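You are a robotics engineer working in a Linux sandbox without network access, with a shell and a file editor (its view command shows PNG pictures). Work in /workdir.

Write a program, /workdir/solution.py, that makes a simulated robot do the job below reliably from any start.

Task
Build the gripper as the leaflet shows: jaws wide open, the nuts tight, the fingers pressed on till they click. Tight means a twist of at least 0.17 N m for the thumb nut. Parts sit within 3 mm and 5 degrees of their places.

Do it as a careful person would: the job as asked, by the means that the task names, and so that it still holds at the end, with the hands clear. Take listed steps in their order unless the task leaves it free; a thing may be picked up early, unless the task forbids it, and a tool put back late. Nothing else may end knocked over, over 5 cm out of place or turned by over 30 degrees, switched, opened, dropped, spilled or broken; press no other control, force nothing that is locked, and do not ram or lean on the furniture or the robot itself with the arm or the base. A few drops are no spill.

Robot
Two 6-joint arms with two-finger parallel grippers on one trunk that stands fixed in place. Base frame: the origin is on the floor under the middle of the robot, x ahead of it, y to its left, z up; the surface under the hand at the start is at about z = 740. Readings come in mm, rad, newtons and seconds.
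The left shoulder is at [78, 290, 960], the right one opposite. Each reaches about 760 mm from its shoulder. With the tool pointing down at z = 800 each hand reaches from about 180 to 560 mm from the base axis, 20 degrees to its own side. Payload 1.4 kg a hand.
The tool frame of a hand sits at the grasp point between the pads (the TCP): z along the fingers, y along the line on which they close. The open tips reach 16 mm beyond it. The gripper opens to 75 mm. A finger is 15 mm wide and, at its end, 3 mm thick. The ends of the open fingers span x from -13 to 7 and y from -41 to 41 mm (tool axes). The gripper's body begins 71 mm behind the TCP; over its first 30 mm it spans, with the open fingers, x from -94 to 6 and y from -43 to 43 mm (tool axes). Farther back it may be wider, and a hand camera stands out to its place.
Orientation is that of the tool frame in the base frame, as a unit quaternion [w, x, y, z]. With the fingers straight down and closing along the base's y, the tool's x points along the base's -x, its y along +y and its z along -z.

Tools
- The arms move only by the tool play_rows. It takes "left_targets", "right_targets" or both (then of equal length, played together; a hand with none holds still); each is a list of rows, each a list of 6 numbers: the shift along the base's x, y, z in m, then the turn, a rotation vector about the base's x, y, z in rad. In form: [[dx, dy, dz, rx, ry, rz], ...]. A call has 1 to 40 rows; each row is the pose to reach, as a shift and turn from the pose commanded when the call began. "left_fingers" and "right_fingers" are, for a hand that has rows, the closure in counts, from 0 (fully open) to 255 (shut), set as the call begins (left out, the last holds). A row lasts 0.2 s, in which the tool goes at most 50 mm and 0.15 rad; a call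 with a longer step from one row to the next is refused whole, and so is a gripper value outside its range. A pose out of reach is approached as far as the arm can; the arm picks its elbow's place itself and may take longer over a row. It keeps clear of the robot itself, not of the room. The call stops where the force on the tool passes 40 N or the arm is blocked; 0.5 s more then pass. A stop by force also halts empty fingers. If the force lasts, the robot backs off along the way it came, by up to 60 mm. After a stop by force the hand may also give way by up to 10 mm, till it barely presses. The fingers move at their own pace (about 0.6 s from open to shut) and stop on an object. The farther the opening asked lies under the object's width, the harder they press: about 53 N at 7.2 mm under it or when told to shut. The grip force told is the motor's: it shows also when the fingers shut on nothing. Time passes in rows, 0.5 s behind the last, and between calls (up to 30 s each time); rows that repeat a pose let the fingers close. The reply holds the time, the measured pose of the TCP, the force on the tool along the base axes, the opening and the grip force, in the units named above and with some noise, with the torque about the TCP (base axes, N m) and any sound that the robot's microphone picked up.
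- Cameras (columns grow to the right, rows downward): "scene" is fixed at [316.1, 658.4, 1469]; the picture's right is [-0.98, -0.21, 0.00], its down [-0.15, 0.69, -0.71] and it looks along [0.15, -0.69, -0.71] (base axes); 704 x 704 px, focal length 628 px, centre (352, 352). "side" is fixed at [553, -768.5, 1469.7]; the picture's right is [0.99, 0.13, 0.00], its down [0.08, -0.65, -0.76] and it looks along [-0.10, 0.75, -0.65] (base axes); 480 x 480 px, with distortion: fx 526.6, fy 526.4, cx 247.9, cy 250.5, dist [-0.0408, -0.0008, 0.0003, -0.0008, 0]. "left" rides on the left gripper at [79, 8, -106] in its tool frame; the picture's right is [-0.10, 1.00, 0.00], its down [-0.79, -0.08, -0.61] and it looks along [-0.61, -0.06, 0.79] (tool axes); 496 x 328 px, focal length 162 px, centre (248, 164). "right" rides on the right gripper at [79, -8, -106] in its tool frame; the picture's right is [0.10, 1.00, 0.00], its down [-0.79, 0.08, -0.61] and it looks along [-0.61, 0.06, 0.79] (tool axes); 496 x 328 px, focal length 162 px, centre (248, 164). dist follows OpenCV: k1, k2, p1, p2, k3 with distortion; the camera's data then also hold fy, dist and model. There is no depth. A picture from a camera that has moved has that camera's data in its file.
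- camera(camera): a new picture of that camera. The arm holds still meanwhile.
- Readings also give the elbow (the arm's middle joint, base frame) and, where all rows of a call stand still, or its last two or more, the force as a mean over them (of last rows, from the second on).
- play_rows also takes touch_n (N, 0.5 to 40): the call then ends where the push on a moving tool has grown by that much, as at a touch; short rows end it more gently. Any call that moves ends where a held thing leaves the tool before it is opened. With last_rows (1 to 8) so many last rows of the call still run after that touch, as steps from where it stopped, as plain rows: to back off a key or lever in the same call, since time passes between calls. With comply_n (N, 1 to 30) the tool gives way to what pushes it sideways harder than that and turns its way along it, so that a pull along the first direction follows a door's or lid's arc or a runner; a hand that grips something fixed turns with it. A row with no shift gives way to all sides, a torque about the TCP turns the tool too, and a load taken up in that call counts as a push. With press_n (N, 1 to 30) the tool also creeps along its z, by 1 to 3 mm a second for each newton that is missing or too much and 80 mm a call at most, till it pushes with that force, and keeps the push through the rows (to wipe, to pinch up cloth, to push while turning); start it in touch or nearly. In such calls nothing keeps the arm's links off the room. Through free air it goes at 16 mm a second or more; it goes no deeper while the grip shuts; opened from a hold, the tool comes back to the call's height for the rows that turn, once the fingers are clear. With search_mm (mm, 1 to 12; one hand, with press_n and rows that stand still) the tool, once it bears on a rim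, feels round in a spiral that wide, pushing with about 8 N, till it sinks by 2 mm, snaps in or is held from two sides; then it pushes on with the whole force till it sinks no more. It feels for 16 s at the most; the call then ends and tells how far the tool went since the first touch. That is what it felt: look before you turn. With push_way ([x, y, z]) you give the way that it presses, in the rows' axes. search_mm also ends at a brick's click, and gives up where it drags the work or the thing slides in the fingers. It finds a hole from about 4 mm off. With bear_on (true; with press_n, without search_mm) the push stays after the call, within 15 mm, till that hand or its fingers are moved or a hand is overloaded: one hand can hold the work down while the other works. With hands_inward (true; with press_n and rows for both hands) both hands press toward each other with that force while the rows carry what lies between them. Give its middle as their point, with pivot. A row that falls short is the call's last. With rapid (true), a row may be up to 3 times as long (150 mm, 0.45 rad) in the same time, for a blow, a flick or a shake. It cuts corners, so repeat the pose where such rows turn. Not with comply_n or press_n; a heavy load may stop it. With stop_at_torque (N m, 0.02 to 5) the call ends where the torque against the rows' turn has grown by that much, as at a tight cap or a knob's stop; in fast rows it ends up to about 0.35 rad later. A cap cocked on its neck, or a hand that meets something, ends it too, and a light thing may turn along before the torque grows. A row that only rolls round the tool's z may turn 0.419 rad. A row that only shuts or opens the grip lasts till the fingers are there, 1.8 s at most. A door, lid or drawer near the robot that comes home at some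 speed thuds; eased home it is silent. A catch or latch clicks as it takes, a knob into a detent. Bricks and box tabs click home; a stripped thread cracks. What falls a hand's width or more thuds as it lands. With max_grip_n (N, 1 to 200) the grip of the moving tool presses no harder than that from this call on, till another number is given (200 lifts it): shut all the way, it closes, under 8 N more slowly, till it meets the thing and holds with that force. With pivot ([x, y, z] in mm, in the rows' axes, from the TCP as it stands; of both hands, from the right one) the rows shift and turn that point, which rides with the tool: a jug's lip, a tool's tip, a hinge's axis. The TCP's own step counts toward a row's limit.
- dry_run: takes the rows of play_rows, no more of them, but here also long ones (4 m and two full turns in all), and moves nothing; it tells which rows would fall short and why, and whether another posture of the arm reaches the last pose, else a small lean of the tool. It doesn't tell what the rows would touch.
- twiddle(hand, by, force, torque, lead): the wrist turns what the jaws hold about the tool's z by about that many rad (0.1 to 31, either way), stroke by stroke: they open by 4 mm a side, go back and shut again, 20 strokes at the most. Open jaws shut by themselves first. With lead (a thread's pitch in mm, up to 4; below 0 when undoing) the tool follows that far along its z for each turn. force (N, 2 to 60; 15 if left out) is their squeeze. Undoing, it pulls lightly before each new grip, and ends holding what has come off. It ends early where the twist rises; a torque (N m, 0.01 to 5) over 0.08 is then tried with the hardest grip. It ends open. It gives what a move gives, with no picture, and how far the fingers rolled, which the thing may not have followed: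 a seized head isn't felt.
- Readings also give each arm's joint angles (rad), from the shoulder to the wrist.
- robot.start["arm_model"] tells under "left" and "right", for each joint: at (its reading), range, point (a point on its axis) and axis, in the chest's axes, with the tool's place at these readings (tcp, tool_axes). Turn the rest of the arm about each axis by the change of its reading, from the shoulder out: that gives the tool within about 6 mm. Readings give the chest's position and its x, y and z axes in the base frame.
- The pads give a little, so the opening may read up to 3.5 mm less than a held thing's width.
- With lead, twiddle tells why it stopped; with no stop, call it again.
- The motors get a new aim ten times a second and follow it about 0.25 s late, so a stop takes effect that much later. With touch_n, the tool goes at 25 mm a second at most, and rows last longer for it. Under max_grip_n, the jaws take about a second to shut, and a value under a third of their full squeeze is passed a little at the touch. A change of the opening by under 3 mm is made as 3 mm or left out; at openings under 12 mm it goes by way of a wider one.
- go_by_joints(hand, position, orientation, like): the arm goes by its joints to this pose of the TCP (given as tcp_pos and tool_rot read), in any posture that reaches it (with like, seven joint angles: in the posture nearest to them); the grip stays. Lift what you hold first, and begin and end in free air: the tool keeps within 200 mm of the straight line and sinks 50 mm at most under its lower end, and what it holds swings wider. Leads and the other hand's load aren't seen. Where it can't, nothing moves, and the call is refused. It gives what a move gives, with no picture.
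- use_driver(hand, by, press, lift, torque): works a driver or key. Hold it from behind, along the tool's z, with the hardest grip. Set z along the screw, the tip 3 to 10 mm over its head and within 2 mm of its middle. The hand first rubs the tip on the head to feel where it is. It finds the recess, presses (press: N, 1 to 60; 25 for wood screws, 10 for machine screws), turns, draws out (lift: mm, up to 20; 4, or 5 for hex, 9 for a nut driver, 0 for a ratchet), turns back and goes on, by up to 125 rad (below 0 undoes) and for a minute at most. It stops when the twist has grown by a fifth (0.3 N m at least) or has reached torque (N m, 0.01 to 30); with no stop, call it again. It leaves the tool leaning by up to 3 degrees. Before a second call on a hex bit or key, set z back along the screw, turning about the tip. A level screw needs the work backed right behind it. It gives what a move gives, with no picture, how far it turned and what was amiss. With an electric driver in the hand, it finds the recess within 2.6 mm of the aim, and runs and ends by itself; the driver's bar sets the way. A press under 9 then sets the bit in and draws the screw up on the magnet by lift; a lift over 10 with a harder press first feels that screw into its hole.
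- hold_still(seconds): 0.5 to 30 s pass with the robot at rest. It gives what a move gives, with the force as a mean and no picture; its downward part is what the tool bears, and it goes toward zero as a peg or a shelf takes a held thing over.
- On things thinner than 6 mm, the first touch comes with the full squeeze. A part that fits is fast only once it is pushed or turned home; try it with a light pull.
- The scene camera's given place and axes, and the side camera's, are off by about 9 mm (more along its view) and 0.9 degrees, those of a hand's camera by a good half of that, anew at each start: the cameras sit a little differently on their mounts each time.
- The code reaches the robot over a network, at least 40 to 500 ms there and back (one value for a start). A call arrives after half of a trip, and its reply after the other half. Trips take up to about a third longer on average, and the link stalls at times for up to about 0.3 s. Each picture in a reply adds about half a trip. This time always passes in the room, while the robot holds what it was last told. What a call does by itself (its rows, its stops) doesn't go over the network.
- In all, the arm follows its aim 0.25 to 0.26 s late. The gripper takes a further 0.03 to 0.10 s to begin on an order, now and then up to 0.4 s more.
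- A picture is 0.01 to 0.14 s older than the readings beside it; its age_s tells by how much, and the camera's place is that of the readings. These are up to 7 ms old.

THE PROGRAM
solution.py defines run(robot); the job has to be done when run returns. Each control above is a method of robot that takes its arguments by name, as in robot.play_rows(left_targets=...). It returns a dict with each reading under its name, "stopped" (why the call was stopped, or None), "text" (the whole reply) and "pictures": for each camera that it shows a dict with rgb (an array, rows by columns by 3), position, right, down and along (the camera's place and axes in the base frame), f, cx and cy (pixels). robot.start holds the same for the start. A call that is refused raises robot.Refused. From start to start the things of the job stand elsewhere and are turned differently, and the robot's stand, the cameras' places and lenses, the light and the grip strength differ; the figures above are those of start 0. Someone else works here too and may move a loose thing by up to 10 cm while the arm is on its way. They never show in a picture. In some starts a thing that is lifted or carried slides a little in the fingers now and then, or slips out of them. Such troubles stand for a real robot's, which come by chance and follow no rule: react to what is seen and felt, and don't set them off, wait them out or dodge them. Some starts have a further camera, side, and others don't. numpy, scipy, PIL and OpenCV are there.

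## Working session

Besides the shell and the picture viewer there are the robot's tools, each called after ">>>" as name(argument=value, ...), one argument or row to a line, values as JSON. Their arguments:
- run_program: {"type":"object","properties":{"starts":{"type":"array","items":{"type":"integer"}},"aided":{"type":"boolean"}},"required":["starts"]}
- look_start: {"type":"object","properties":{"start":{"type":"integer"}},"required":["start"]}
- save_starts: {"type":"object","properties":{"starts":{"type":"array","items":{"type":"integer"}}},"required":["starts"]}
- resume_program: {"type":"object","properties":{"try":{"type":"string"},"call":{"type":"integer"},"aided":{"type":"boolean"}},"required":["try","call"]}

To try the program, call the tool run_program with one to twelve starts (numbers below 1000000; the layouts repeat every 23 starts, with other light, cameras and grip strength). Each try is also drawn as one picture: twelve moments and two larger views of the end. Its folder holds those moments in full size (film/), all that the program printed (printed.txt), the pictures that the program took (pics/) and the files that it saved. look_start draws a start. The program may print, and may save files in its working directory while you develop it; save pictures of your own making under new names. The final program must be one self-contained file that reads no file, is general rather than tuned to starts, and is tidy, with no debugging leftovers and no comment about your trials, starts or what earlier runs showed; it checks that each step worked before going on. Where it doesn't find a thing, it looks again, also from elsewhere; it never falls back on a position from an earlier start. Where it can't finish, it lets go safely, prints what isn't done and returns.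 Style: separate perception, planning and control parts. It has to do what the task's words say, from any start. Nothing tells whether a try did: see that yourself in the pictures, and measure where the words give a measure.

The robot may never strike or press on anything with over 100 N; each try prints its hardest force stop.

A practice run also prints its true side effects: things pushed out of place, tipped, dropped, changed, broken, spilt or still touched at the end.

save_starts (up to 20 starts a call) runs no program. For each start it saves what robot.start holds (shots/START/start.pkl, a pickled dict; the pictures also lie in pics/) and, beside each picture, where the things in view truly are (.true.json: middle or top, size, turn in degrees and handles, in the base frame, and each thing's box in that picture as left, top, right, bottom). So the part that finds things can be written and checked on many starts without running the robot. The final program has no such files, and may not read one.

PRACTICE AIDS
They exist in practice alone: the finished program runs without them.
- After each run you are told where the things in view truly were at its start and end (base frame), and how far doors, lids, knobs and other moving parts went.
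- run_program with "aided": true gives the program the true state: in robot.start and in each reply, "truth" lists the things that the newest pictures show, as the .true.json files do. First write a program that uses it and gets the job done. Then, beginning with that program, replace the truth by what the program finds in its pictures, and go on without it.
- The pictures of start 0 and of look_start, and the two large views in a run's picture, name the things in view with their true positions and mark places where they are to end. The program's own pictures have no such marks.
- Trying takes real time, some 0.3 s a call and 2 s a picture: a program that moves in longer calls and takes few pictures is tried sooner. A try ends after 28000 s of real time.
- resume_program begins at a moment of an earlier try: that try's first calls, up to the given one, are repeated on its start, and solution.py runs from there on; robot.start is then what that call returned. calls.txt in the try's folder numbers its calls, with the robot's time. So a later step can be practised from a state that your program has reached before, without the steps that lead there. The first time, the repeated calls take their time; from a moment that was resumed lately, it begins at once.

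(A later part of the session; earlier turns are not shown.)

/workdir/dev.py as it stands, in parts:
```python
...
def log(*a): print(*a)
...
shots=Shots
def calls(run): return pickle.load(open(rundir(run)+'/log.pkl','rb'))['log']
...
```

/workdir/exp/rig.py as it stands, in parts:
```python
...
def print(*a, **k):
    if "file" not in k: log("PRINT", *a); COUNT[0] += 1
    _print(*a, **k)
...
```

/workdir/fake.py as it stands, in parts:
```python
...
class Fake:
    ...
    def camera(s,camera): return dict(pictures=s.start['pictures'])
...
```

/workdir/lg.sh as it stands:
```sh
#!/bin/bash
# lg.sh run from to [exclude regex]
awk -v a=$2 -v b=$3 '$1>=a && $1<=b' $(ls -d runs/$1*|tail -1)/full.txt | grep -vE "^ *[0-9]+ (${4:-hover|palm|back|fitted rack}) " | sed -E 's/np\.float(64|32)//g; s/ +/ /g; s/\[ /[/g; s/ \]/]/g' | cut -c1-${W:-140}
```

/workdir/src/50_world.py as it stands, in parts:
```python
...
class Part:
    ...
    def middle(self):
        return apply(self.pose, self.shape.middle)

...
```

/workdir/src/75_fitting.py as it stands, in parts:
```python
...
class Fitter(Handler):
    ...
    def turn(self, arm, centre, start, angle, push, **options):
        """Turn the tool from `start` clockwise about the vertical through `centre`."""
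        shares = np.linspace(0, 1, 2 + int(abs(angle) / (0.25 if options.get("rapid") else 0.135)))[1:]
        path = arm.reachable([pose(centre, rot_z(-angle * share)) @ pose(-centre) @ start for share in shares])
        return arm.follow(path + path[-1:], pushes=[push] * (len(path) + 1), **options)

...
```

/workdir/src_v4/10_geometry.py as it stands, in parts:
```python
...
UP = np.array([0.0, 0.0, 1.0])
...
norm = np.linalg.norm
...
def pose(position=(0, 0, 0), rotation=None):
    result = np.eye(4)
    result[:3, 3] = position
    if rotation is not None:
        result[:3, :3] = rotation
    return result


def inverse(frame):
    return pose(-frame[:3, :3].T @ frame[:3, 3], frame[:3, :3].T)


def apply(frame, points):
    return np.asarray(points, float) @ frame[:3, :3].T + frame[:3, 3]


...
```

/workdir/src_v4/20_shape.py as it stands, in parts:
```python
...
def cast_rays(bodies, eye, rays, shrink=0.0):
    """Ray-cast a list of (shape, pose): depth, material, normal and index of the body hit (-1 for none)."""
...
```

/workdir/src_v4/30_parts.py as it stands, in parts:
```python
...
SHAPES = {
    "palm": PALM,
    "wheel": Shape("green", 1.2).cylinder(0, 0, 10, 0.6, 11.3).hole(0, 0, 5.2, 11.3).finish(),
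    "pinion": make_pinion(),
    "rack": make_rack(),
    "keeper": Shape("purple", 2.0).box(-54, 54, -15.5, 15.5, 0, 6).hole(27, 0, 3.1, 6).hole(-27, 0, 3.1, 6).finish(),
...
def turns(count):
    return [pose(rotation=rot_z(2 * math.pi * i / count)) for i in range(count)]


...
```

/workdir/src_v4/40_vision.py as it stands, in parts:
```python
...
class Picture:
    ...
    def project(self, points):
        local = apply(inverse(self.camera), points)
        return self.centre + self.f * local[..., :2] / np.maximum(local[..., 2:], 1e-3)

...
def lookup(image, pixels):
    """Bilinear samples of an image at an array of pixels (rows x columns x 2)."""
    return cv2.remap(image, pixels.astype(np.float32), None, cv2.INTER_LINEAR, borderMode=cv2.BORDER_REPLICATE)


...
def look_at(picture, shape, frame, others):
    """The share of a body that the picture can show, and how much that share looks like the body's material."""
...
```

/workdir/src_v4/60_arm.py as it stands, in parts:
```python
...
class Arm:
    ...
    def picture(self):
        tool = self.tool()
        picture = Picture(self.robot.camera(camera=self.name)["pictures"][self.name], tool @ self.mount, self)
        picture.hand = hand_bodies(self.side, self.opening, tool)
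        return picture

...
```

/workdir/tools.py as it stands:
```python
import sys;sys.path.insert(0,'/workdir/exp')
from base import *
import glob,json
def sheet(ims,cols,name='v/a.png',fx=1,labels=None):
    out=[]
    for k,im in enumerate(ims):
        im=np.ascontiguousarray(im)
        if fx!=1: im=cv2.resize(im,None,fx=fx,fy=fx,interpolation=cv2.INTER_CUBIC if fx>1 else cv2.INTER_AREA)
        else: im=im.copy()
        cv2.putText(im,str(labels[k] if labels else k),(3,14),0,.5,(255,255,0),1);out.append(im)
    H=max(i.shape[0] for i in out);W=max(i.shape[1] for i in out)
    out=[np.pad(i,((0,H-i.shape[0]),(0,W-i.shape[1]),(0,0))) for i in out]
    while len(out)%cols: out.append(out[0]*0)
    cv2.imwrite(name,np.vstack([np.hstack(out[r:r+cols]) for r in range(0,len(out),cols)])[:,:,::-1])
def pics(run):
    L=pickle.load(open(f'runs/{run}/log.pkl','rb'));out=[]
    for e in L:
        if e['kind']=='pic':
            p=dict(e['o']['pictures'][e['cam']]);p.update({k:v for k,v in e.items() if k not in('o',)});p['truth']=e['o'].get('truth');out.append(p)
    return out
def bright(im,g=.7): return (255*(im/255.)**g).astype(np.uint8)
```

```bash
cd /workdir && cat show.py | head -30; grep " pic " runs/021_start54/full.txt | awk '($1>1030 && $1<1050)||($1>1130 && $1<1135)||($1>1676 && $1<1890)' | tr '\n' ';'; sed -n 1,239p src/40_vision.py
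```

```text
# show.py run idx... [z=zoom] [c=cols] [raw] [box=x0,y0,x1,y1]
from dev import *
o=dict(a.split('=') for a in sys.argv[2:] if '=' in a);S=shots(sys.argv[1]);ims=[];I=[int(a) for a in sys.argv[2:] if a.lstrip('-').isdigit()]
for i in I:
    s=S[i];p=s['pic'];H,W=p.free.shape;box=eval(o.get('box',f'0,0,{W},{H}'));z=float(o.get('z',1.5))
    ims.append(draw(p,s['B'],fx=z,box=box,creases=False) if 'raw' not in sys.argv else cv2.resize(bright(p.rgb[box[1]:box[3],box[0]:box[2]]),None,fx=z,fy=z,interpolation=cv2.INTER_CUBIC))
sheet(ims,min(len(I),int(o.get('c',2))),labels=[f"{i} {S.S[i]['tag']} {S.S[i]['time']:.0f}" for i in I])
1039 pic 86 look;1045 pic 87 part;1133 pic 100 part;1698 pic 118 part;1715 pic 119 part;1732 pic 120 part;1749 pic 121 part;1765 pic 122 part;1782 pic 123 part;1800 pic 124 part;1816 pic 125 part;1833 pic 126 part;1850 pic 127 part;1863 pic 128 part;1879 pic 129 part;1884 pic 130 part;# ======================================================================================
# Perception, part 1: pictures, and fitting a shape's edges to them.
# ======================================================================================

# For each coloured material: its hue, the hue's tolerance and the least saturation that tells it from table and plate.
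HUES = {"green": (115, 28, 0.16), "yellow": (43, 13, 0.22), "brass": (30, 26, 0.22), "orange": (16, 14, 0.22),
        "purple": (278, 28, 0.1), "teal": (172, 22, 0.2)}
# Blur makes things look smaller than they are, by about so many pixels all round.
EDGE_BIAS, EDGE_DOUBT = -0.33, 0.15
TABLE_TINT = np.array([0.93, 1.0, 1.04], np.float32)


def camera_pose(data):
    axes = np.array([data["right"], data["down"], data["along"]], float).T
    return pose(data["position"], Rotation.from_matrix(axes).as_matrix())


class Picture:
    """One image with the pose of its camera and a mask of the pixels that the robot's own hand leaves free."""

    def __init__(self, data, camera, arm=None):
        self.rgb = data["rgb"].astype(np.float32)
        self.f, self.centre = data["f"], np.array([data["cx"], data["cy"]]) - 0.5
        self.camera, self.arm = camera, arm
        self.free = np.ones(self.rgb.shape[:2], np.uint8)
        self.hand, self._maps = [], {}
        coarse = self.rgb[::4, ::4].reshape(-1, 3) + 1
        bluish = coarse[(coarse[:, 2] > 1.01 * coarse[:, 0]) & (coarse[:, 0] > 0.7 * coarse[:, 2])
                        & (coarse[:, 1] > coarse[:, 0]) & (coarse[:, 1] > 40)]
        table = np.median(bluish, axis=0) if len(bluish) > 200 else np.median(coarse) * TABLE_TINT
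        self.balance = (TABLE_TINT / table).astype(np.float32)

    def project(self, points):
        local = apply(inverse(self.camera), points)
        return self.centre + self.f * local[..., :2] / np.maximum(local[..., 2:], 1e-3)

    def rays(self, pixels):
        flat = (np.asarray(pixels, float) - self.centre) / self.f
        return np.concatenate([flat, np.ones(flat.shape[:-1] + (1,))], -1) @ self.camera[:3, :3].T

    def on_plane(self, pixels, z):
        rays, eye = self.rays(pixels), self.camera[:3, 3]
        return eye + rays * ((z - eye[2]) / np.minimum(rays[..., 2:], -1e-3))

    def usable(self, pixels, border=3):
        height, width = self.free.shape
        u, v = np.clip(pixels[..., 0], -1, width), np.clip(pixels[..., 1], -1, height)
        inside = (u >= border) & (u < width - 1 - border) & (v >= border) & (v < height - 1 - border)
        return inside & (self.free[np.rint(v * inside).astype(int), np.rint(u * inside).astype(int)] > 0)

    def likeness(self, material):
        """How much each pixel looks like the material, from 0 to 1."""
        if material not in self._maps:
            if "hsv" not in self._maps:
                self._maps["hsv"] = cv2.cvtColor(cv2.GaussianBlur(self.rgb, (0, 0), 0.5) * self.balance, cv2.COLOR_RGB2HSV)
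            hue, saturation, value = cv2.split(self._maps["hsv"])
            if material in HUES:
                middle, width, pale = HUES[material]
                away = np.abs((hue - middle + 180) % 360 - 180)
                found = ramp(away, 1.3 * width, 0.7 * width) * ramp(saturation, pale, 1.9 * pale) * ramp(saturation * value, 0.04, 0.1)
            elif material == "table":
                found = ramp(value, 1.5, 1.3) * ramp(value, 0.3, 0.45) * ramp(saturation, 0.32, 0.22)
            else:
                found = ramp(value, 0.62, 0.36) * ramp(saturation * value, 0.16, 0.09)
            self._maps[material] = found.astype(np.float32)
        return self._maps[material]


def lookup(image, pixels):
    """Bilinear samples of an image at an array of pixels (rows x columns x 2)."""
    return cv2.remap(image, pixels.astype(np.float32), None, cv2.INTER_LINEAR, borderMode=cv2.BORDER_REPLICATE)


class Outline:
    """The visible edge samples of some bodies in a picture. Normals point away from the body's own material."""

    def __init__(self, picture, bodies, others=(), creases=False):
        eye, rows, index = picture.camera[:3, 3], [], []
        for number, (shape, frame) in enumerate(bodies):
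            local = shape.outline(apply(inverse(frame), eye))
            rows.append(np.c_[apply(frame, local[:, :3]), local[:, 3:6] @ frame[:3, :3].T, local[:, 6]])
            index.append(np.c_[np.full(len(local), number), np.arange(len(local))])
        rows, index = np.concatenate(rows), np.concatenate(index)
        scene = list(bodies) + list(others) + picture.hand
        keep = picture.usable(picture.project(rows[:, :3])) & (rows[:, 6] != MATERIAL["steel"])
        rows, index = rows[keep], index[keep]
        keep = cast_rays(scene, eye, rows[:, :3] - eye, 0.15)[0] > 1
        rows, index = rows[keep], index[keep]
        pixels = picture.project(rows[:, :3])
        tangents = picture.project(rows[:, :3] + 0.1 * rows[:, 3:6]) - pixels
        stretch = norm(tangents, axis=1) + 1e-9
        normals = np.c_[tangents[:, 1], -tangents[:, 0]] / stretch[:, None]
        sides = np.concatenate([pixels - 0.9 * normals, pixels + 0.9 * normals])
        _, material, facing, _ = cast_rays(scene, eye, picture.rays(sides))
        material, facing = material.reshape(2, -1), facing.reshape(2, -1, 3)
        own, rim = rows[:, 6].astype(int), rows[:, 6] < 0
        own[rim] = material[0, rim]
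        inside = material == own
        normals[inside[1] & ~inside[0]] *= -1
        beyond = np.where(inside[0], material[1], material[0])
        contour = (inside[0] != inside[1]) & ~((own == MATERIAL["dark"]) & (beyond == MATERIAL["gripper"]))
        crease = inside.all(0) & (rim | ((facing[0] * facing[1]).sum(1) < 0.6)) & (own > MATERIAL["dark"])
        plate = own == MATERIAL["plate"]
        crease |= plate & ~rim & (contour | ((facing[0] * facing[1]).sum(1) < 0.6))
        contour &= ~plate
        keep = contour | (crease & creases)
        self.points, self.pixels, self.normals = rows[keep, :3], pixels[keep], normals[keep]
        self.material, self.contour, self.index = own[keep], contour[keep], index[keep]
        self.weight = np.minimum(1, 10 * stretch[keep])

    def __len__(self):
        return len(self.points)

    def _likeness(self, picture, pixels):
        result = np.zeros(pixels.shape[:2], np.float32)
        for material in np.unique(self.material):
            rows = self.material == material
            result[rows] = lookup(picture.likeness(MATERIALS[material]), pixels[rows])
        return result

    def shade(self, picture):
        """For each sample: how dark it is on both sides, so that an edge might not show."""
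        return lookup(picture.likeness("dark"), self.pixels[:, None] + np.array([-1.5, 1.5])[:, None] * self.normals[:, None]).min(1)

    def best_shifts(self, picture, motion, reach, count):
        """The shifts, at most `reach` pixels, after which the material lies just inside the outline and not outside it.

        `motion` tells how each sample moves with a shift (samples x 2 x 2)."""
        stride = 1.0 if reach < 6 else 1.5
        steps = np.arange(-int(reach / stride), int(reach / stride) + 1) * stride
        shifts = np.stack(np.meshgrid(steps, steps), -1).reshape(-1, 2)
        moved, normals = self.pixels[:, None] + (motion @ shifts.T).transpose(0, 2, 1), self.normals[:, None]
        contrast = self._likeness(picture, moved - 1.5 * normals) - self._likeness(picture, moved + 2 * normals)
        weight = self.weight * self.contour
        score = weight @ contrast / (weight.sum() + 1e-6) - 0.04 * (shifts ** 2).sum(1) / reach ** 2
        around = cv2.dilate(np.float32(score).reshape(len(steps), -1), np.ones((3, 3))).ravel()
        peaks = np.flatnonzero((np.float32(score) >= around) & (score >= score.max() - 0.3 * abs(score.max())))
        return shifts[peaks[np.argsort(-score[peaks])[:count]]]

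    def candidates(self, picture, reach):
        """Up to three edges along each sample's normal: their offsets in pixels and their credibility."""
        offsets = np.arange(-reach - 2, reach + 2.01, 0.5)
        line = self.pixels[:, None] + offsets[None, :, None] * self.normals[:, None]
        along = np.c_[-self.normals[:, 1], self.normals[:, 0]][:, None] * 0.7
        profile = (lookup(picture.rgb, line - along) + lookup(picture.rgb, line) + lookup(picture.rgb, line + along)) / 3
        profile = (profile[:, :-2] + 2 * profile[:, 1:-1] + profile[:, 2:]) / 4
        slope = norm(profile[:, 2:] - profile[:, :-2], axis=2)
        left, middle, right = slope[:, 1:-3], slope[:, 2:-2], slope[:, 3:-1]
        like, chroma = self._likeness(picture, line), np.ptp(profile * picture.balance, axis=2) + 0.01
        inner, outer = like[:, 1:-7], like[:, 7:-1]
        farther = self._likeness(picture, line[:, 7:-1] + 1.5 * self.normals[:, None])
        bare = np.minimum(outer, np.maximum(farther, chroma[:, 6:] / chroma[:, :-6]))
        plain = (self.material <= MATERIAL["dark"])[:, None]
        level = profile.sum(2) + 15
        darker = ramp(level[:, 6:] / level[:, :-6], 1.15, 1.7) * (0.3 + 0.7 * inner)
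        fitting = np.where(plain, darker, ramp(inner - bare, 0.1, 0.6))
        fitting = np.where(self.contour[:, None], fitting, 0.5 * np.maximum(inner, outer))
        # Glare and shade can hide the colours, so from close by any edge counts a little.
        floor = 0.35 if reach <= 3 else 0.1
        score = (floor + (1 - floor) * fitting) * ramp(middle, 5, 16) * ((middle >= left) & (middle > right))
        place = offsets[4:-4] + 0.25 * (left - right) / np.minimum(left - 2 * middle + right, -1e-6)
        order = np.argsort(-score, axis=1)[:, :3]
        return np.take_along_axis(place, order, 1), np.take_along_axis(score, order, 1)


def look_at(picture, shape, frame, others):
    """The share of a body that the picture can show, and how much that share looks like the body's material."""
    corners = apply(frame, shape.corners)
    if apply(inverse(picture.camera), corners)[:, 2].min() < 20:
        return 0.0, 0.0
    eye, pixels = picture.camera[:3, 3], picture.project(corners)
    grid = np.stack(np.meshgrid(*np.linspace(pixels.min(0), pixels.max(0), 24).T), -1).reshape(-1, 2)
    grid = grid[cast_rays([(shape, frame)], eye, picture.rays(grid), 1.0)[3] == 0]
    seen = picture.usable(grid) & (cast_rays([(shape, frame)] + list(others) + picture.hand, eye, picture.rays(grid))[3] == 0)
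    if not seen.any():
        return 0.0, 0.0
    return seen.mean(), lookup(picture.likeness(shape.material), grid[seen][None]).mean()


class Fit:
    """Result of `fit_pose`: the pose, its covariance in its own axes, and the shares of the contour and of the creases that agree."""

    def __init__(self, frame, covariance, agreement=0.0, samples=0, detail=0.0):
        self.pose, self.covariance, self.agreement, self.samples, self.detail = frame, covariance, agreement, samples, detail

    def good(self, agreement=0.6, samples=12):
        return self.agreement >= agreement and self.samples >= samples


def spread(shift, turn):
    """Covariance of a pose from standard deviations in mm and degrees."""
    return np.diag(np.r_[np.ones(3) * shift, np.ones(3) * np.asarray(turn) * DEG] ** 2)


def pixel_jacobian(picture, frame, points):
    """How the pixels of points that ride on `frame` move with a twist in the frame's axes (points x 2 x 6)."""
    to_camera = inverse(picture.camera) @ frame
    local = apply(inverse(frame), points)
    seen = apply(to_camera, local)
    shift = picture.f / seen[:, 2, None, None] * (to_camera[:2, :3] - (seen[:, :2] / seen[:, 2:])[:, :, None] * to_camera[2, :3])
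    return np.concatenate([shift, np.cross(local[:, None], shift)], 2)


def refine_pose(picture, bodies, frame, start, prior, others, reaches):
    for reach in reaches:
        outline = Outline(picture, [(shape, frame @ offset) for shape, offset in bodies], others, creases=reach <= 2)
        if len(outline) < 6:
            return Fit(start, np.linalg.inv(prior)[:6, :6])
        places, scores = outline.candidates(picture, reach)
        jacobian = np.c_[np.einsum("nij,ni->nj", pixel_jacobian(picture, frame, outline.points), outline.normals), outline.contour]
        drift, step, rows = np.r_[untwist(inverse(start) @ frame), -EDGE_BIAS], np.zeros(7), np.arange(len(outline))
        trust = 4.0 / (1 + len(outline) / 350)
        for width in np.r_[np.geomspace(0.7 * reach, 0.45, 7), 0.45]:
            misses = places - (jacobian @ step)[:, None]
            votes = scores / (1 + (misses / width) ** 2) ** 2
            best = votes.argmax(1)
            weight = votes[rows, best] * outline.weight * trust
            information = prior + jacobian.T @ (jacobian * weight[:, None])
            step = np.linalg.solve(information, jacobian.T @ (weight * places[rows, best]) - prior @ drift)
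        frame = frame @ twist(step[:6])
    agrees, contour = ((np.abs(misses) < 0.8) & (scores > 0.25)).any(1), outline.contour
    counts = np.where(agrees, 1, 1 - 0.7 * outline.shade(picture))
    agreement, detail = (agrees[rows].sum() / (counts[rows].sum() + 1e-6) for rows in (contour, ~contour))
    return Fit(frame, np.linalg.inv(information)[:6, :6], agreement, contour.sum(), detail)


def fit_pose(picture, bodies, frame, covariance, others=(), search=0.0, reaches=(4, 2), tries=1):
    """Move `frame`, on which the (shape, pose) `bodies` ride, until their edges lie on the picture's.

    With `search`, the fit starts from the `tries` best places within so many pixels."""
    prior, seeds = np.linalg.inv(block_diag(covariance, EDGE_DOUBT ** 2)), [frame]
    if search:
        outline = Outline(picture, [(shape, frame @ offset) for shape, offset in bodies], others)
        if len(outline) >= 6:
            jacobian = pixel_jacobian(picture, frame, outline.points)[..., :3]
            mean = jacobian.mean(0)
            gain = covariance[:3, :3] @ mean.T @ np.linalg.inv(mean @ covariance[:3, :3] @ mean.T + 0.25 * np.eye(2))
            seeds = [frame @ pose(gain @ shift) for shift in outline.best_shifts(picture, jacobian @ gain, search, tries)]
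    return max((refine_pose(picture, bodies, seed, frame, prior, others, reaches) for seed in seeds), key=lambda fit: fit.agreement)
```

```bash
cd /workdir && cat > t50.py <<'EOF'
from dev import *
S=shots('021_start54');ims=[];lab=[]
for i,at in ((86,(407,13)),(87,(407,13)),(100,(560,-345)),(118,(437,-290)),(119,(416,-297)),(125,(353,-297)),(129,(328,-297)),(130,(328,-297))):
    s=S[i];p=s['pic'];u,v=p.project(np.array([*at,747.])).astype(int);u=np.clip(u,25,470);v=np.clip(v,25,300)
    ims.append(cv2.resize(bright(p.rgb[v-25:v+25,u-25:u+25]),None,fx=6,fy=6,interpolation=cv2.INTER_CUBIC));lab.append(str(i))
sheet(ims,4,labels=lab)
EOF
python3 t50.py
```

```text
(no output)
```

View /workdir/v/a.png

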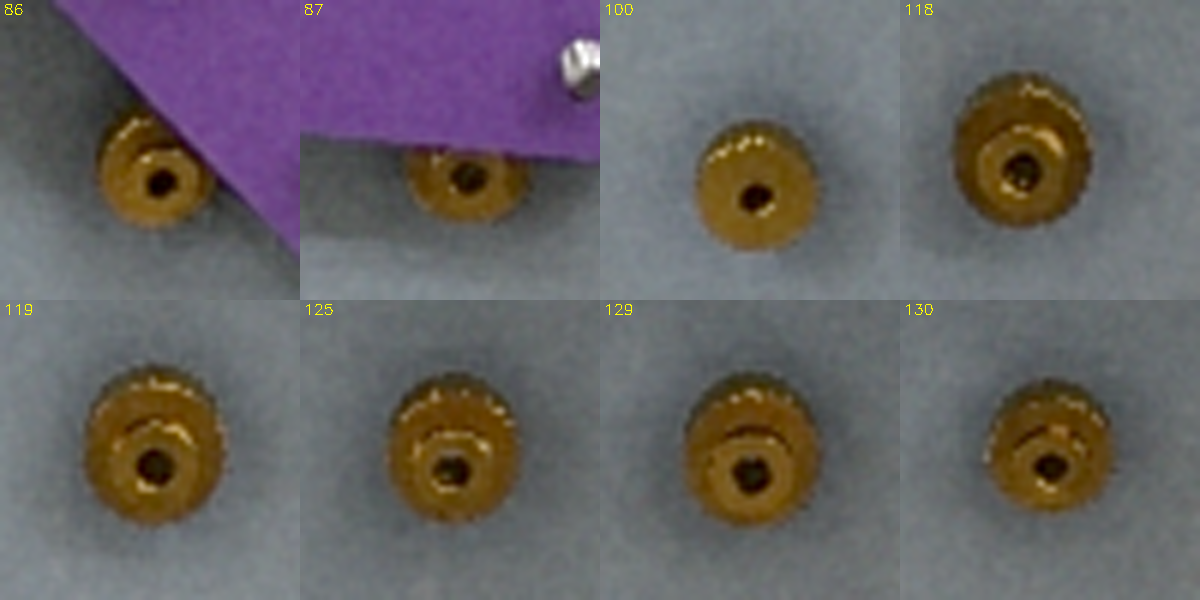

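```bash
cd /workdir && cat > t51.py <<'EOF'
from dev import *
def unevenness(picture, frame, others):
    shape=SHAPES['nut']
    top=pose(apply(frame,shape.middle)+UP*shape.middle[2])
    spots=apply(top,np.array([radius*turn[:3,0] for radius in (5.2,6.4,7.6,8.8) for turn in turns(24)]))
    eye=picture.camera[:3,3]
    seen=cast_rays(list(others)+picture.hand,eye,spots-eye,1.0)[0]>1
    level=np.log(lookup(picture.rgb,picture.project(spots[seen])[None])[0].sum(1)+1)
    A=np.c_[spots[seen,:2]-top[:2,3],np.ones(seen.sum())]
    r=level-A@np.linalg.lstsq(A,level,rcond=None)[0]
    return r.std(),level.std(),seen.mean()
import re
for d in sorted(glob.glob('runs/021_start*'))+['runs/018_start7','runs/018_start22','runs/019_start3']:
    S=shots('/workdir/'+d);out=[]
    for i,s0 in enumerate(S.S):
        if s0['tag'] not in('part','look') or not s0['hand']: continue
        cam=s0['camera'];f=s0['f'];s=None
        for k,(name,fr) in enumerate(s0['bodies']):
            if name=='nut' and fr[2,3]<756 and abs(fr[2,2])>.9:
                loc=apply(inverse(cam),fr[:3,3])
                if loc[2]>0 and f/loc[2]>0.75 and norm(loc)<230 and abs(loc[0]/loc[2])<1.2 and abs(loc[1]/loc[2])<.8:
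                    s=s or S[i]
                    others=s['B'][:k]+s['B'][k+1:]
                    if look_at(s['pic'],SHAPES['nut'],fr,others)[0]<.5 or look_at(s['pic'],SHAPES['nut'],fr,others)[1]<.5: continue
                    u=unevenness(s['pic'],fr,others); out.append((round(u[0]*100),i,fr[2,2]>0))
    v=sorted(o[0] for o in out); print(d[5:],len(v),'median',np.median(v),'top',[(o[0],o[1],'up' if o[2] else 'dn') for o in sorted(out)[-(22 if '54' in d or '018_start7' in d else 3):]])
EOF
python3 t51.py
```

```text
021_start46 9 median 5.0 top [(5, 84, 'up'), (5, 94, 'up'), (17, 35, 'up')]
021_start47 10 median 4.0 top [(6, 64, 'up'), (7, 73, 'up'), (27, 92, 'up')]
021_start48 9 median 4.0 top [(6, 78, 'up'), (6, 86, 'up'), (6, 96, 'up')]
021_start50 17 median 4.0 top [(6, 93, 'up'), (6, 113, 'up'), (7, 103, 'up')]
021_start51 10 median 4.0 top [(6, 60, 'up'), (10, 88, 'up'), (25, 34, 'up')]
021_start52 13 median 4.0 top [(8, 37, 'up'), (8, 80, 'up'), (19, 43, 'up')]
021_start54 48 median 20.0 top [(21, 121, 'dn'), (21, 142, 'up'), (21, 151, 'up'), (21, 184, 'up'), (21, 209, 'up'), (22, 122, 'up'), (22, 128, 'dn'), (22, 129, 'up'), (22, 191, 'dn'), (23, 120, 'dn'), (23, 123, 'dn'), (24, 169, 'up'), (25, 185, 'dn'), (25, 201, 'up'), (28, 118, 'dn'), (29, 198, 'dn'), (33, 87, 'up'), (36, 197, 'dn'), (37, 86, 'up'), (46, 194, 'dn'), (62, 196, 'dn'), (71, 195, 'dn')]
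021_start55 12 median 3.5 top [(5, 91, 'up'), (6, 63, 'up'), (16, 79, 'up')]
021_start58 10 median 4.0 top [(6, 104, 'up'), (27, 95, 'up'), (36, 96, 'up')]
021_start59 11 median 3.0 top [(4, 66, 'up'), (4, 75, 'up'), (6, 83, 'up')]
021_start60 30 median 6.0 top [(7, 122, 'up'), (7, 126, 'up'), (11, 78, 'up')]
021_start67 11 median 3.0 top [(4, 67, 'up'), (4, 88, 'up'), (5, 105, 'up')]
018_start7 9 median 13.0 top [(2, 66, 'up'), (3, 66, 'up'), (4, 61, 'up'), (12, 64, 'up'), (13, 63, 'up'), (13, 66, 'up'), (15, 66, 'up'), (15, 75, 'up'), (17, 84, 'up')]
018_start22 7 median 3.0 top [(3, 85, 'up'), (4, 60, 'up'), (4, 77, 'up')]
019_start3 6 median 5.0 top [(5, 59, 'up'), (7, 78, 'up'), (12, 76, 'up')]
```

```bash
cd /workdir && grep "==\|PRINT\|REPLAN\|perched" runs/021_start55/full.txt | awk '$1>1300' | sed -E 's/np\.float(64|32)//g; s/ +/ /g; s/\[ /[/g; s/ \]/]/g' | cut -c1-120;  ./lg.sh 021_start55 1525 1665 'hover|palm|back|fitted rack|--' | head -75
```

```text
1464 == finger left 17.18 tilt [0, 0] 16 [420.5 282.2 750.] [410.2 196.4 750.]
1495 == finger right 7.94 tilt [45, 45] 16 [408.8 197.7 750.] [455. -145. 740.]
1534 == finger right 0.01 tilt [0, 0] 20 [452.9 -145.5 740.] [343.3 -193. 772.]
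1588 PRINT Trouble with the finger: the finger did not enter
1595 PRINT Trouble with the finger: the spot is not free
1609 == finger right 0.01 tilt [0, 0] 20 [439.6 -265.8 740.] [343.7 -192.4 772.]
1661 PRINT Trouble with the finger: the finger is not at its place
1668 perched finger 0.82 153 1.0 [-0.83 0.41 -0.38]
1668 == finger right 3.63 tilt [28, 10] 42 [322.4 -285.5 762.] [468.7 -284.6 750.]
1677 REPLAN
1677 == finger left 10.97 tilt [50, 40] 42 [322.3 -284.5 750.] [395. 170. 740.]
1715 == finger left 0.09 tilt [0, 0] 20 [395.7 170.8 740.] [319.9 -82.5 772.]
1752 == finger left 18.5 tilt [0, 0] 42 [378.7 1. 750.] [400.3 200. 750.]
1775 == finger left 8.06 tilt [35, 55] 16 [398.7 200.3 750.] [455. -145. 740.]
1802 == finger right 0.01 tilt [0, 0] 20 [455.3 -146.2 740.] [343.9 -192.8 772.]
1843 == pad left 0.44 tilt [10, 10] 24 [552.4 208.8 740.] [331.5 -82.6 810.2]
1933 PRINT Trouble with the pad: the pad is not at its place
1948 perched pad 0.83 99 0.0 [0.01 -0.27 0.96]
1967 == pad right 1.35 tilt [9, 25] 20 [359.3 -15.5 744.] [440. -295. 740.]
1978 PRINT Trouble with the pad: the jaws did not shut on the pad as they should
1982 == pad left 0.31 tilt [8, 10] 20 [354.9 -13.1 752.] [440. 305. 740.]
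2000 PRINT Trouble with the pad: the jaws did not shut on the pad as they should
2004 == pad right 0.66 tilt [16, 10] 20 [348. -8.8 755.4] [440. -295. 740.]
2022 PRINT Trouble with the pad: the jaws did not shut on the pad as they should
2026 == pad left 1.74 tilt [32, 0] 20 [346.1 -11.7 756.5] [440. 305. 740.]
2044 PRINT Trouble with the pad: the jaws did not shut on the pad as they should
2048 == pad right 2.1 tilt [35, 0] 24 [336.7 -6.8 763.8] [440. -295. 740.]
2067 PRINT Trouble with the pad: the jaws did not shut on the pad as they should
2071 == pad left 1.16 tilt [23, 10] 24 [350.7 -21. 758.8] [395. 170. 740.]
2104 == pad left 0.38 tilt [10, 9] 24 [393.1 169.9 740.] [333.8 -80.6 813.4]
2121 PRINT Trouble with the pad: the pad has slid in the jaws
1526 load 0.66 125 0.58 [0.54 -0.07 0.37 0.07 0.55 0.12]
1526 slid? 0.65 129 [1.2 -0. -0.6 0.1 0.5 0.1]
1526 pic 108 load
1529 put [-2.1 -0.5 1.8 -0.9 0.7 0.4] [-4.2 -2.3 4.6]
1534 == finger right 0.01 tilt [0, 0] 20 [452.9 -145.5 740.] [343.3 -193. 772.]
1539 pic 109 part
1539 part finger 0.99 152 0.3 [1.4 -1.9 -0.1 0.1 -0.2 -0.1]
1542 landed [2.3 1. 1.4] [-2.5 -0.3 -1.4] [0. -0.6 0.8]
1545 landed [0.18 0.33 0.83] [-0.32 0.19 -0.82] [0.4 -0.2 1.4]
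1546 closed 19.4 20
1552 load 0.29 160 0.08 [0.21 -0.19 0.34 0.02 -0.17 -0.12]
1552 slid? 0.43 152 [-6.6 -0.4 14.6 -0.3 -9.7 -0.2]
1552 pic 110 both
1555 peck [1.9 -10.6 15.8 -2.4 -0.4 -0.1] [-2. -0.1 6.3] [-2.4 -0.3 0.]
1555 load 0.33 162 0.14 [0.48 -0.25 0.36 0.07 -0.28 -0.11]
1555 slid? 0.53 136 [0.8 -0.7 13.9 -0.4 -4.1 -0.4]
1555 pic 111 both
1555 seen [1.4 -11. 15.8 -2.6 -0.3 -0.2]
1558 peck [0. -8.5 12.2 -2.3 -0.6 0.1] [-2.4 -1.4 6.8] [-3.8 0.4 0.]
1558 load 0.45 164 0.11 [0.62 -0.52 0.26 0.06 -0.22 -0.28]
1558 slid? 0.54 153 [-1.4 -0.7 8.7 -0.1 -1.7 -0.4]
1558 pic 112 both
1558 seen [0.3 -8.7 12.7 -2.4 -0.7 0.]
1562 peck [0.3 -9.7 14.1 -3. -0.4 -0.] [-1.4 -0.3 8.3] [-5.2 0.8 0.]
1562 load 0.46 163 0.09 [0.45 -0.46 0.37 0.05 -0.22 -0.26]
1562 slid? 0.55 139 [0.3 -0.7 14.7 -0.3 -3.9 -0.5]
1562 pic 113 both
1562 seen [0.6 -9.4 13.7 -2.9 -0.5 -0.2]
1566 peck [0.8 -9.2 14.5 -3. -0.5 -0.] [-1.9 -0.5 7.6] [-6.7 1. 0.]
1566 load 0.4 159 0.11 [0.14 -0.38 0.25 0.1 -0.1 -0.22]
1566 slid? 0.53 161 [-2.2 -0.6 9.5 -0.1 -1.4 -0.3]
1566 pic 114 both
1566 seen [0.4 -8.9 13.5 -2.9 -0.5 0.1]
1569 peck [0.2 -9.5 14.6 -3.1 -0.5 -0.1] [-1.6 -0.4 6.1] [-8.1 1.6 0.]
1569 load 0.34 159 0.15 [0.02 -0.27 0.51 0.09 -0.2 -0.15]
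1569 slid? 0.56 141 [0.3 -0.6 15.6 -0.3 -3.2 -0.4]
1569 pic 115 both
1569 seen [0.4 -8.9 13.2 -3.2 -0.3 -0.3]
1573 peck [0.9 -8.7 14.4 -3.5 -0.8 -0.] [-1.7 0.1 7.8] [-9.6 1.8 0.]
1573 load 0.38 162 0.11 [0.45 -0.28 0.31 0.14 -0.2 -0.14]
1573 slid? 0.54 143 [0.4 -0.5 15.4 -0.3 -3.2 -0.4]
1573 pic 116 both
1573 seen [0.8 -8.9 13.9 -3.5 -1. 0.1]
1577 peck [-1.9 11.2 37. 0.1 0.5 -0.3] [1.5 -0.8 21.7] [-7.9 2. 0.]
1577 load 0.47 159 0.1 [0.31 -0.16 0.15 0.01 -0.07 -0.19]
1577 slid? 0.53 187 [-0.3 -0.3 18. -0.2 -1.1 -0.3]
1577 pic 117 both
1577 seen [-0.7 12.3 37.9 0.3 0.5 -0.4]
1580 peck [1.4 -8.4 15.4 -3.7 -0.5 -0.2] [-1.7 -0.5 8.5] [-9.6 2. 0.]
1580 load 0.42 162 0.15 [0.53 -0.29 0.23 0.19 -0.28 -0.14]
1580 slid? 0.55 150 [-4.5 -0.6 12.2 -0.2 -7.7 -0.4]
1580 pic 118 both
1580 seen [1. -8.9 13.8 -4.1 -0.6 0.]
1584 peck [1.7 -12.3 16.9 -4.5 -0.7 0.1] [-2.8 0.2 6.1] [-11.2 1.8 0.]
1584 load 0.55 164 0.11 [0.48 -0.46 0.67 0.05 -0.17 -0.29]
1584 slid? 0.51 140 [0.5 -0.6 14.2 -0.2 -4.3 -0.4]
1584 pic 119 both
1584 seen [0.9 -12.1 16.7 -4.3 -0.8 -0.1]
1588 peck [-2.4 12.9 35.5 0.3 0.5 -0.4] [0.5 -0.3 22.4] [-9.5 2.3 0.]
1588 load 0.5 152 0.14 [-1.2 -0.2 -0.9 0.1 0.6 -0.2]
1588 slid? 0.57 159 [-3.1 -0.2 10.1 -0.1 -9.8 -0.2]
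1588 pic 120 both
1588 seen [-1.5 13. 37.8 0.4 0.6 -0.6]
1588 TROUBLE 
1588 PRINT Trouble with the finger: the finger did not enter
1595 load 0.55 156 0.1 [-0.17 -0.29 0.49 0.1 -0.3 -0.28]
1595 slid? 0.73 186 [-1.1 -0.4 19.1 -0.1 -1.2 -0.4]
1595 found finger 0 [450.6 -142.3 770.5] 0
1595 pic 121 load
1595 TROUBLE 
1595 PRINT Trouble with the finger: the spot is not free
1602 load 0.6 159 0.1 [0.21 -0.26 0.3 0.1 -0.18 -0.3]
1602 slid? 0.71 185 [-1.1 -0.4 19.1 -0.1 -1.2 -0.4]
1602 missed finger [450.6 -142.3 770.5] 0.0 163 0.0
1602 pic 122 load
```

```bash
cd /workdir && python3 show.py 021_start55 109 110 121 122 z=1.6 c=2; python3 - <<EOF
import dev,numpy as np
np.set_printoptions(precision=1,suppress=True,linewidth=200)
c=dev.calls('021_start55')
for k in c:
    o=k['o']
    if 1544<o.get('time_s',0)<1556:
        h='right'
        print(k['n'],o['time_s'],o[h+'_grip_width'],np.array(o[h+'_tcp_pos']),o[h+'_ft_force'],o.get('heard'))
EOF
```

```text
619 1545.1 34.2 [ 466.9 -132.9  762. ] [0.4, -0.2, 1.4] None
620 1546.5 19.4 [ 466.2 -133.   761.5] [-2.2, -1.4, 2.2] None
621 1547.7 19.4 [ 470.1 -132.   812.9] [-0.8, -0.2, -1.4] None
622 1551.5 19.4 [ 357.7 -182.3  826.4] [0.5, -0.7, 0.9] None
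624 1555.0 19.4 [ 349.  -185.1  807.7] [-2.0, -0.1, 6.3] None
```

View /workdir/v/a.png

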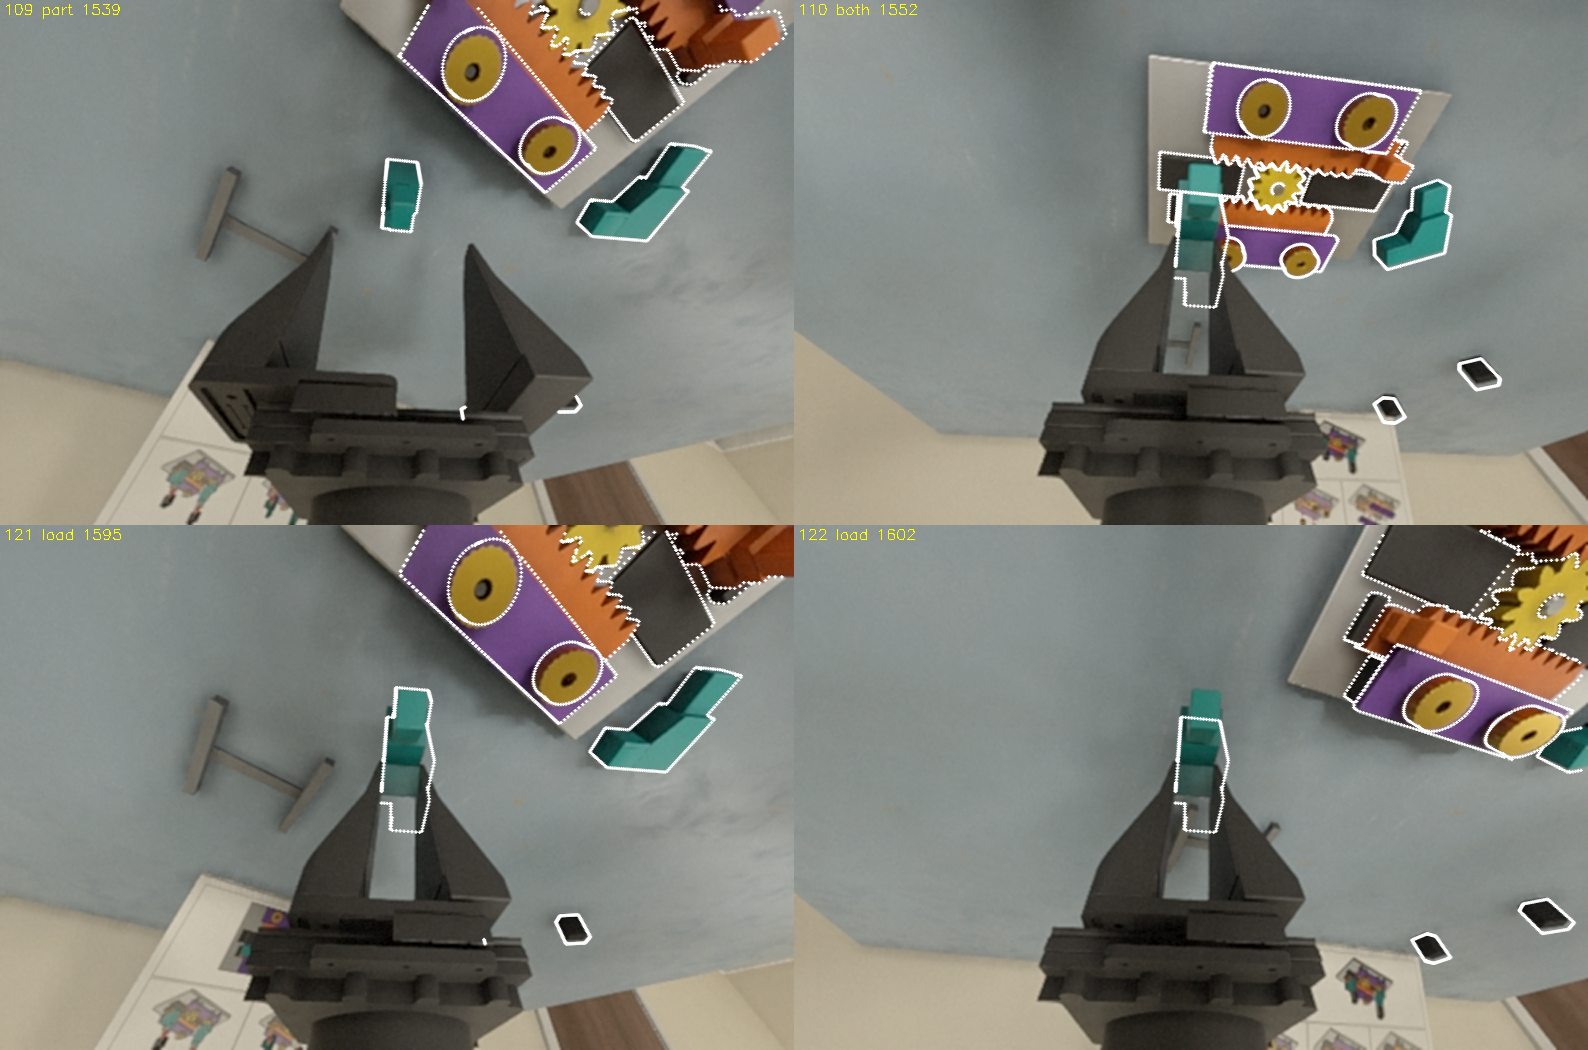

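```bash
cd /workdir && ./lg.sh 021_start55 1603 1662 'hover|palm|back|fitted rack|--' | head -42; echo; ./lg.sh 021_start55 1843 1950 'hover|palm|back|fitted rack|--|load|pic|seen|fitted finger' | head -50
```

```text
1605 put [-0.4 -0.8 19.5 -0.1 -0.3 -0.] [-2. -0.5 13.6]
1609 == finger right 0.01 tilt [0, 0] 20 [439.6 -265.8 740.] [343.7 -192.4 772.]
1612 found finger 3 [405.3 -273. 761.] 0
1612 pic 123 part
1612 part finger 0.74 207 0.11 [-14.1 -3.5 0.6 -0.3 -0.1 1.8]
1615 landed [0.7 0.2 1.5] [-0.7 0. -1.5] [0.8 0.2 1.2]
1617 closed 19.1 20
1621 load 0.63 165 0.03 [0.57 -0.07 0.78 -0.19 -0.38 -0.05]
1621 slid? 0.69 183 [2.1 -0.1 1.3 -0.1 -2.7 -0.]
1621 pic 124 both
1624 peck [0.1 0. 16. -0.1 0.2 -0.1] [0. -0.2 8.] [-0.69 -0.13 0.]
1624 load 0.57 165 0.0 [0.55 -0.11 0.75 -0.25 -0.34 0.03]
1624 slid? 0.69 182 [2.2 -0.1 0.9 -0.1 -2.8 0.1]
1624 pic 125 both
1624 seen [0.2 -0.1 16.5 -0.2 0.1 0.]
1628 peck [-1.3 2.3 15.8 -0.1 0. 0.] [0.8 -0.3 9.1] [0.05 0.04 0.]
1628 load 0.64 165 0.0 [0.52 -0.03 0.91 -0.23 -0.32 -0.01]
1628 slid? 0.72 184 [2.2 -0. 1.1 -0.2 -2.8 0.]
1628 pic 126 both
1628 seen [-1.3 1.7 16.4 -0.2 0. -0.1]
1632 peck [-1.3 -1. 8.3 -0.3 -0.3 -0.1] [-0.1 -0.3 0.7] [-0.67 0.83 0.]
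1633 lowered 6 [-3.5 0.7 -2.6 -0.5 0.9 -0.] [1.7 -0.6 8.2]
1634 press 12 [-3.5 0.3 -2.9 -0.5 1. -0.1] [0.5 -0.2 7.6] -1.39 0
1636 press 16 [-3.3 0.5 -3.5 -0.5 0.7 -0.1] [3.3 0.6 9.1] -1.63 0
1637 press 20 [-2.7 -0.5 -8.3 -0.9 1.1 -0.2] [0.9 -0.3 15.4] -5.2 0
1639 press 24 [-2.8 -0.3 -7.8 -0.8 0.6 -0.] [4.6 1.1 15.4] -4.72 0
1640 press 28 [-2.6 -0.5 -8.1 -0.8 0.6 -0.] [1.3 1.5 14.6] -5.17 0
1642 press 32 [-2.9 0.4 -8.5 -0.8 0.6 0.2] [2.6 0.5 18.2] -4.86 0
1643 press 36 [-3. -1. -9.1 -0.9 0.7 -0.1] [2. 1.1 21.1] -4.83 0
1644 press 40 [-3.4 -0.7 -9.8 -1. 0.7 -0.1] [1.7 0.3 25.8] -4.57 0
1646 press 44 [-5.6 -1.9 -10.8 -1.2 1. 0.1] [1.8 1.6 28.8] -5.03 0
1647 press 48 [-7.7 -2.9 -13.9 -1.5 1.6 0.] [1. 1.6 30.7] -7.73 0
1656 pic 127 verify
1656 fitted finger 0.24 133 1.0 0.0 [0.2 -1.1 0.3 2.1 0. 0.5]
1661 pic 128 verify
1661 fitted finger 0.3 156 1.0 0.0 [0.6 1.1 0.6 0.7 1. -0.3]
1661 TROUBLE 
1661 PRINT Trouble with the finger: the finger is not at its place

1843 == pad left 0.44 tilt [10, 10] 24 [552.4 208.8 740.] [331.5 -82.6 810.2]
1853 part pad 1.0 103 0.0 [-0.1 -1.8 -3.6 0.3 -0. -0.1]
1857 landed [0.54 0.19 0.31] [-0.73 -0.2 0.11] [-0.4 -0.8 5.9]
1858 closed 22.3 24
1866 slid? 0.91 43 [-1.3 -0.1 3.8 -0. -0.1 -0.]
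1870 peck [0.3 2.2 19.8 0.1 -0.2 0.2] [0.1 -0.3 5.2] [0. 1. 0.]
1872 lowered 6 [1.1 -0.4 18.6 -0.6 -1.9 0.4] [-1.1 0.2 12.9]
1873 lowered 11 [0. -0.6 17.5 -0.9 -2.1 0.3] [-0.5 1. 19.7]
1876 peck [0.1 0.8 19.7 0.1 -0.2 -0.] [0.9 0.5 4.6] [0.2 1.5 0.]
1879 lowered 6 [1. 0.1 18. -0.7 -0.5 -0.1] [1. -1.1 14.7]
1880 lowered 11 [0.1 0.2 17.1 -0.9 -0.7 -0.2] [0.5 -0.2 17.9]
1883 peck [1. 0.3 19.3 0.1 -0.1 0.3] [1.3 -0.3 5.5] [0.6 1.6 0.]
1885 lowered 6 [-0. -0.5 17.4 -0.2 -0.6 0.6] [1.1 -0.1 15.4]
1887 lowered 11 [-0.6 -0.8 16.4 -0.4 -0.7 0.6] [-1.3 1.6 18.]
1890 peck [0.8 -0.2 18.9 0.1 -0.1 0.3] [-0.7 1.1 4.3] [0.2 1.4 0.]
1892 lowered 6 [-0.3 -0.8 17.4 -0.1 -0.4 0.6] [1.1 -1. 14.5]
1894 lowered 11 [-0.9 -0.8 16.3 -0.5 -0.6 0.5] [-0.7 1.5 17.9]
1897 peck [-0.2 -0.2 18.4 0.2 -0.3 0.3] [-0.1 0.9 5.2] [0.5 1.6 0.]
1899 lowered 6 [-0.3 -0.2 16.7 -0.6 -0.3 0.3] [-0.4 -0.9 14.1]
1901 lowered 11 [-0.3 0. 15.8 -0.7 -0.4 0.3] [0.3 0.1 19.3]
1904 peck [-0.1 0.4 18. 0.2 -0.2 0.2] [0.6 0.3 4.1] [1.1 1.9 0.]
1906 lowered 6 [-0. 0.6 16.4 -0.2 -0.2 0.6] [0.3 -0.2 15.]
1908 lowered 11 [-0.1 0.3 15.5 -0.5 -0.5 0.6] [0.5 -1.6 19.4]
1911 peck [-0.3 -0.7 17.9 0.1 0. 0.2] [0.8 -0.7 5.9] [1.2 1.9 0.]
1913 lowered 6 [-0.8 -0.2 16. -0.4 -0.5 0.2] [-1.8 1.3 13.8]
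1915 lowered 11 [-1.2 -0.1 15.1 -0.5 -0.7 0.1] [-0.4 1.2 18.8]
1916 press 12 [-1.6 -0.5 14.7 -1. -0.9 0.1] [0.1 1.2 21.] 18.85 0
1917 press 16 [-1. -0.2 13.9 -1.2 -0.6 0.2] [-1.2 1.4 23.4] 18.5 0
1919 press 20 [-2.7 0.5 11.9 -1. -0.4 0.1] [0. 1.9 27.9] 17.33 0
1920 press 24 [-3.8 1.5 7. -0.6 -0. 0.1] [-0.2 2.5 29.3] 12.69 0
1921 STOP 810 play_rows stopped in row 4 (left hand): the arm was blocked; the commanded pose is now the measured one
1926 fitted pad 0.36 90 1.0 0.12 [0.6 -0.6 12.8 0.6 0.3 -0.1]
1933 fitted pad 0.22 83 1.0 0.0 [0.1 0. 1.2 -0.1 0.1 -0.1]
1933 TROUBLE 
1933 PRINT Trouble with the pad: the pad is not at its place
1948 perched pad 0.83 99 0.0 [0.01 -0.27 0.96]
1948 found pad 0 [355.5 -15. 757.3] 0
1948 inventory {'wheel': 0, 'pinion': 0, 'rack': 0, 'keeper': 0, 'nut': 0, 'finger': 0, 'pad': 2} 0
```

```bash
cd /workdir && grep " pic " runs/021_start55/full.txt | awk '($1>1830 && $1<1935)' | tr '\n' ';'; python3 show.py 021_start55 123 124 $(grep " pic " runs/021_start55/full.txt | awk '($1>1850 && $1<1871)||($1>1900&&$1<1905){print $3}') z=1.3 c=3; ./lg.sh 021_start55 1802 1871 'hover|palm|back|fitted rack|--|pic' | head -30
```

```text
1843 pic 143 verify;1853 pic 144 part;1866 pic 145 both;1870 pic 146 both;1876 pic 147 both;1883 pic 148 both;1890 pic 149 both;1897 pic 150 both;1904 pic 151 both;1911 pic 152 both;1926 pic 153 verify;1933 pic 154 verify;1802 == finger right 0.01 tilt [0, 0] 20 [455.3 -146.2 740.] [343.9 -192.8 772.]
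1814 part finger 0.99 209 0.39 [-0.16 0.27 0.13 0.33 0.13 -0.24]
1817 landed [1.2 1.4 2.2] [-1.8 0.6 -2.2] [0.1 -0.1 1.6]
1820 landed [0.31 0.81 0.79] [-0.67 0.55 -0.79] [-0.9 -1.4 1.4]
1821 closed 19.4 20
1826 load 0.8 163 0.71 [0.32 -0.29 0.31 0.09 0.12 -0.27]
1830 peck [0.2 -0.4 7.7 -0.3 -0.1 0.2] [-0.3 -1.4 0.8] [-0.87 0. 0.]
1831 lowered 6 [-1.5 -1.3 0.6 -0.2 0.6 0.] [0.8 -0.5 9.8]
1833 press 12 [-1.9 -1. -0.1 -0.3 0.6 0.2] [0.3 0.3 13.] 2.49 0
1834 press 16 [-1.2 -2.2 -0. -0.6 0.5 0.1] [-0.4 0.7 13.3] 2.66 0
1835 call 763 play_rows {'heard': 'snap'}
1835 press 20 [-1.3 -2.2 -1.4 -0.5 0.4 0.2] [-0.6 1.6 16.3] 1.85 1
1843 fitted finger 0.97 213 1.0 0.99 [-0.3 1.1 1.6 0.4 1.2 0.2]
1843 == pad left 0.44 tilt [10, 10] 24 [552.4 208.8 740.] [331.5 -82.6 810.2]
1853 part pad 1.0 103 0.0 [-0.1 -1.8 -3.6 0.3 -0. -0.1]
1857 landed [0.54 0.19 0.31] [-0.73 -0.2 0.11] [-0.4 -0.8 5.9]
1858 closed 22.3 24
1866 load 0.69 45 0.0 [1.7 -0.1 0.3 -0. -0.4 -0.]
1866 slid? 0.91 43 [-1.3 -0.1 3.8 -0. -0.1 -0.]
1866 fitted finger 0.94 196 1.0 0.99 [-0.3 -0.3 0.4 0.9 0. 1.1]
1870 peck [0.3 2.2 19.8 0.1 -0.2 0.2] [0.1 -0.3 5.2] [0. 1. 0.]
1870 load 0.95 43 0.0 [0.06 -0.03 -0.01 -0. 0.04 -0.]
1870 fitted finger 0.95 123 0.82 1.0 [-0.5 0.5 0.7 -1.8 0.6 -0.3]
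1870 seen [0.5 1.2 19.9 1.9 -0.4 0.4]
```

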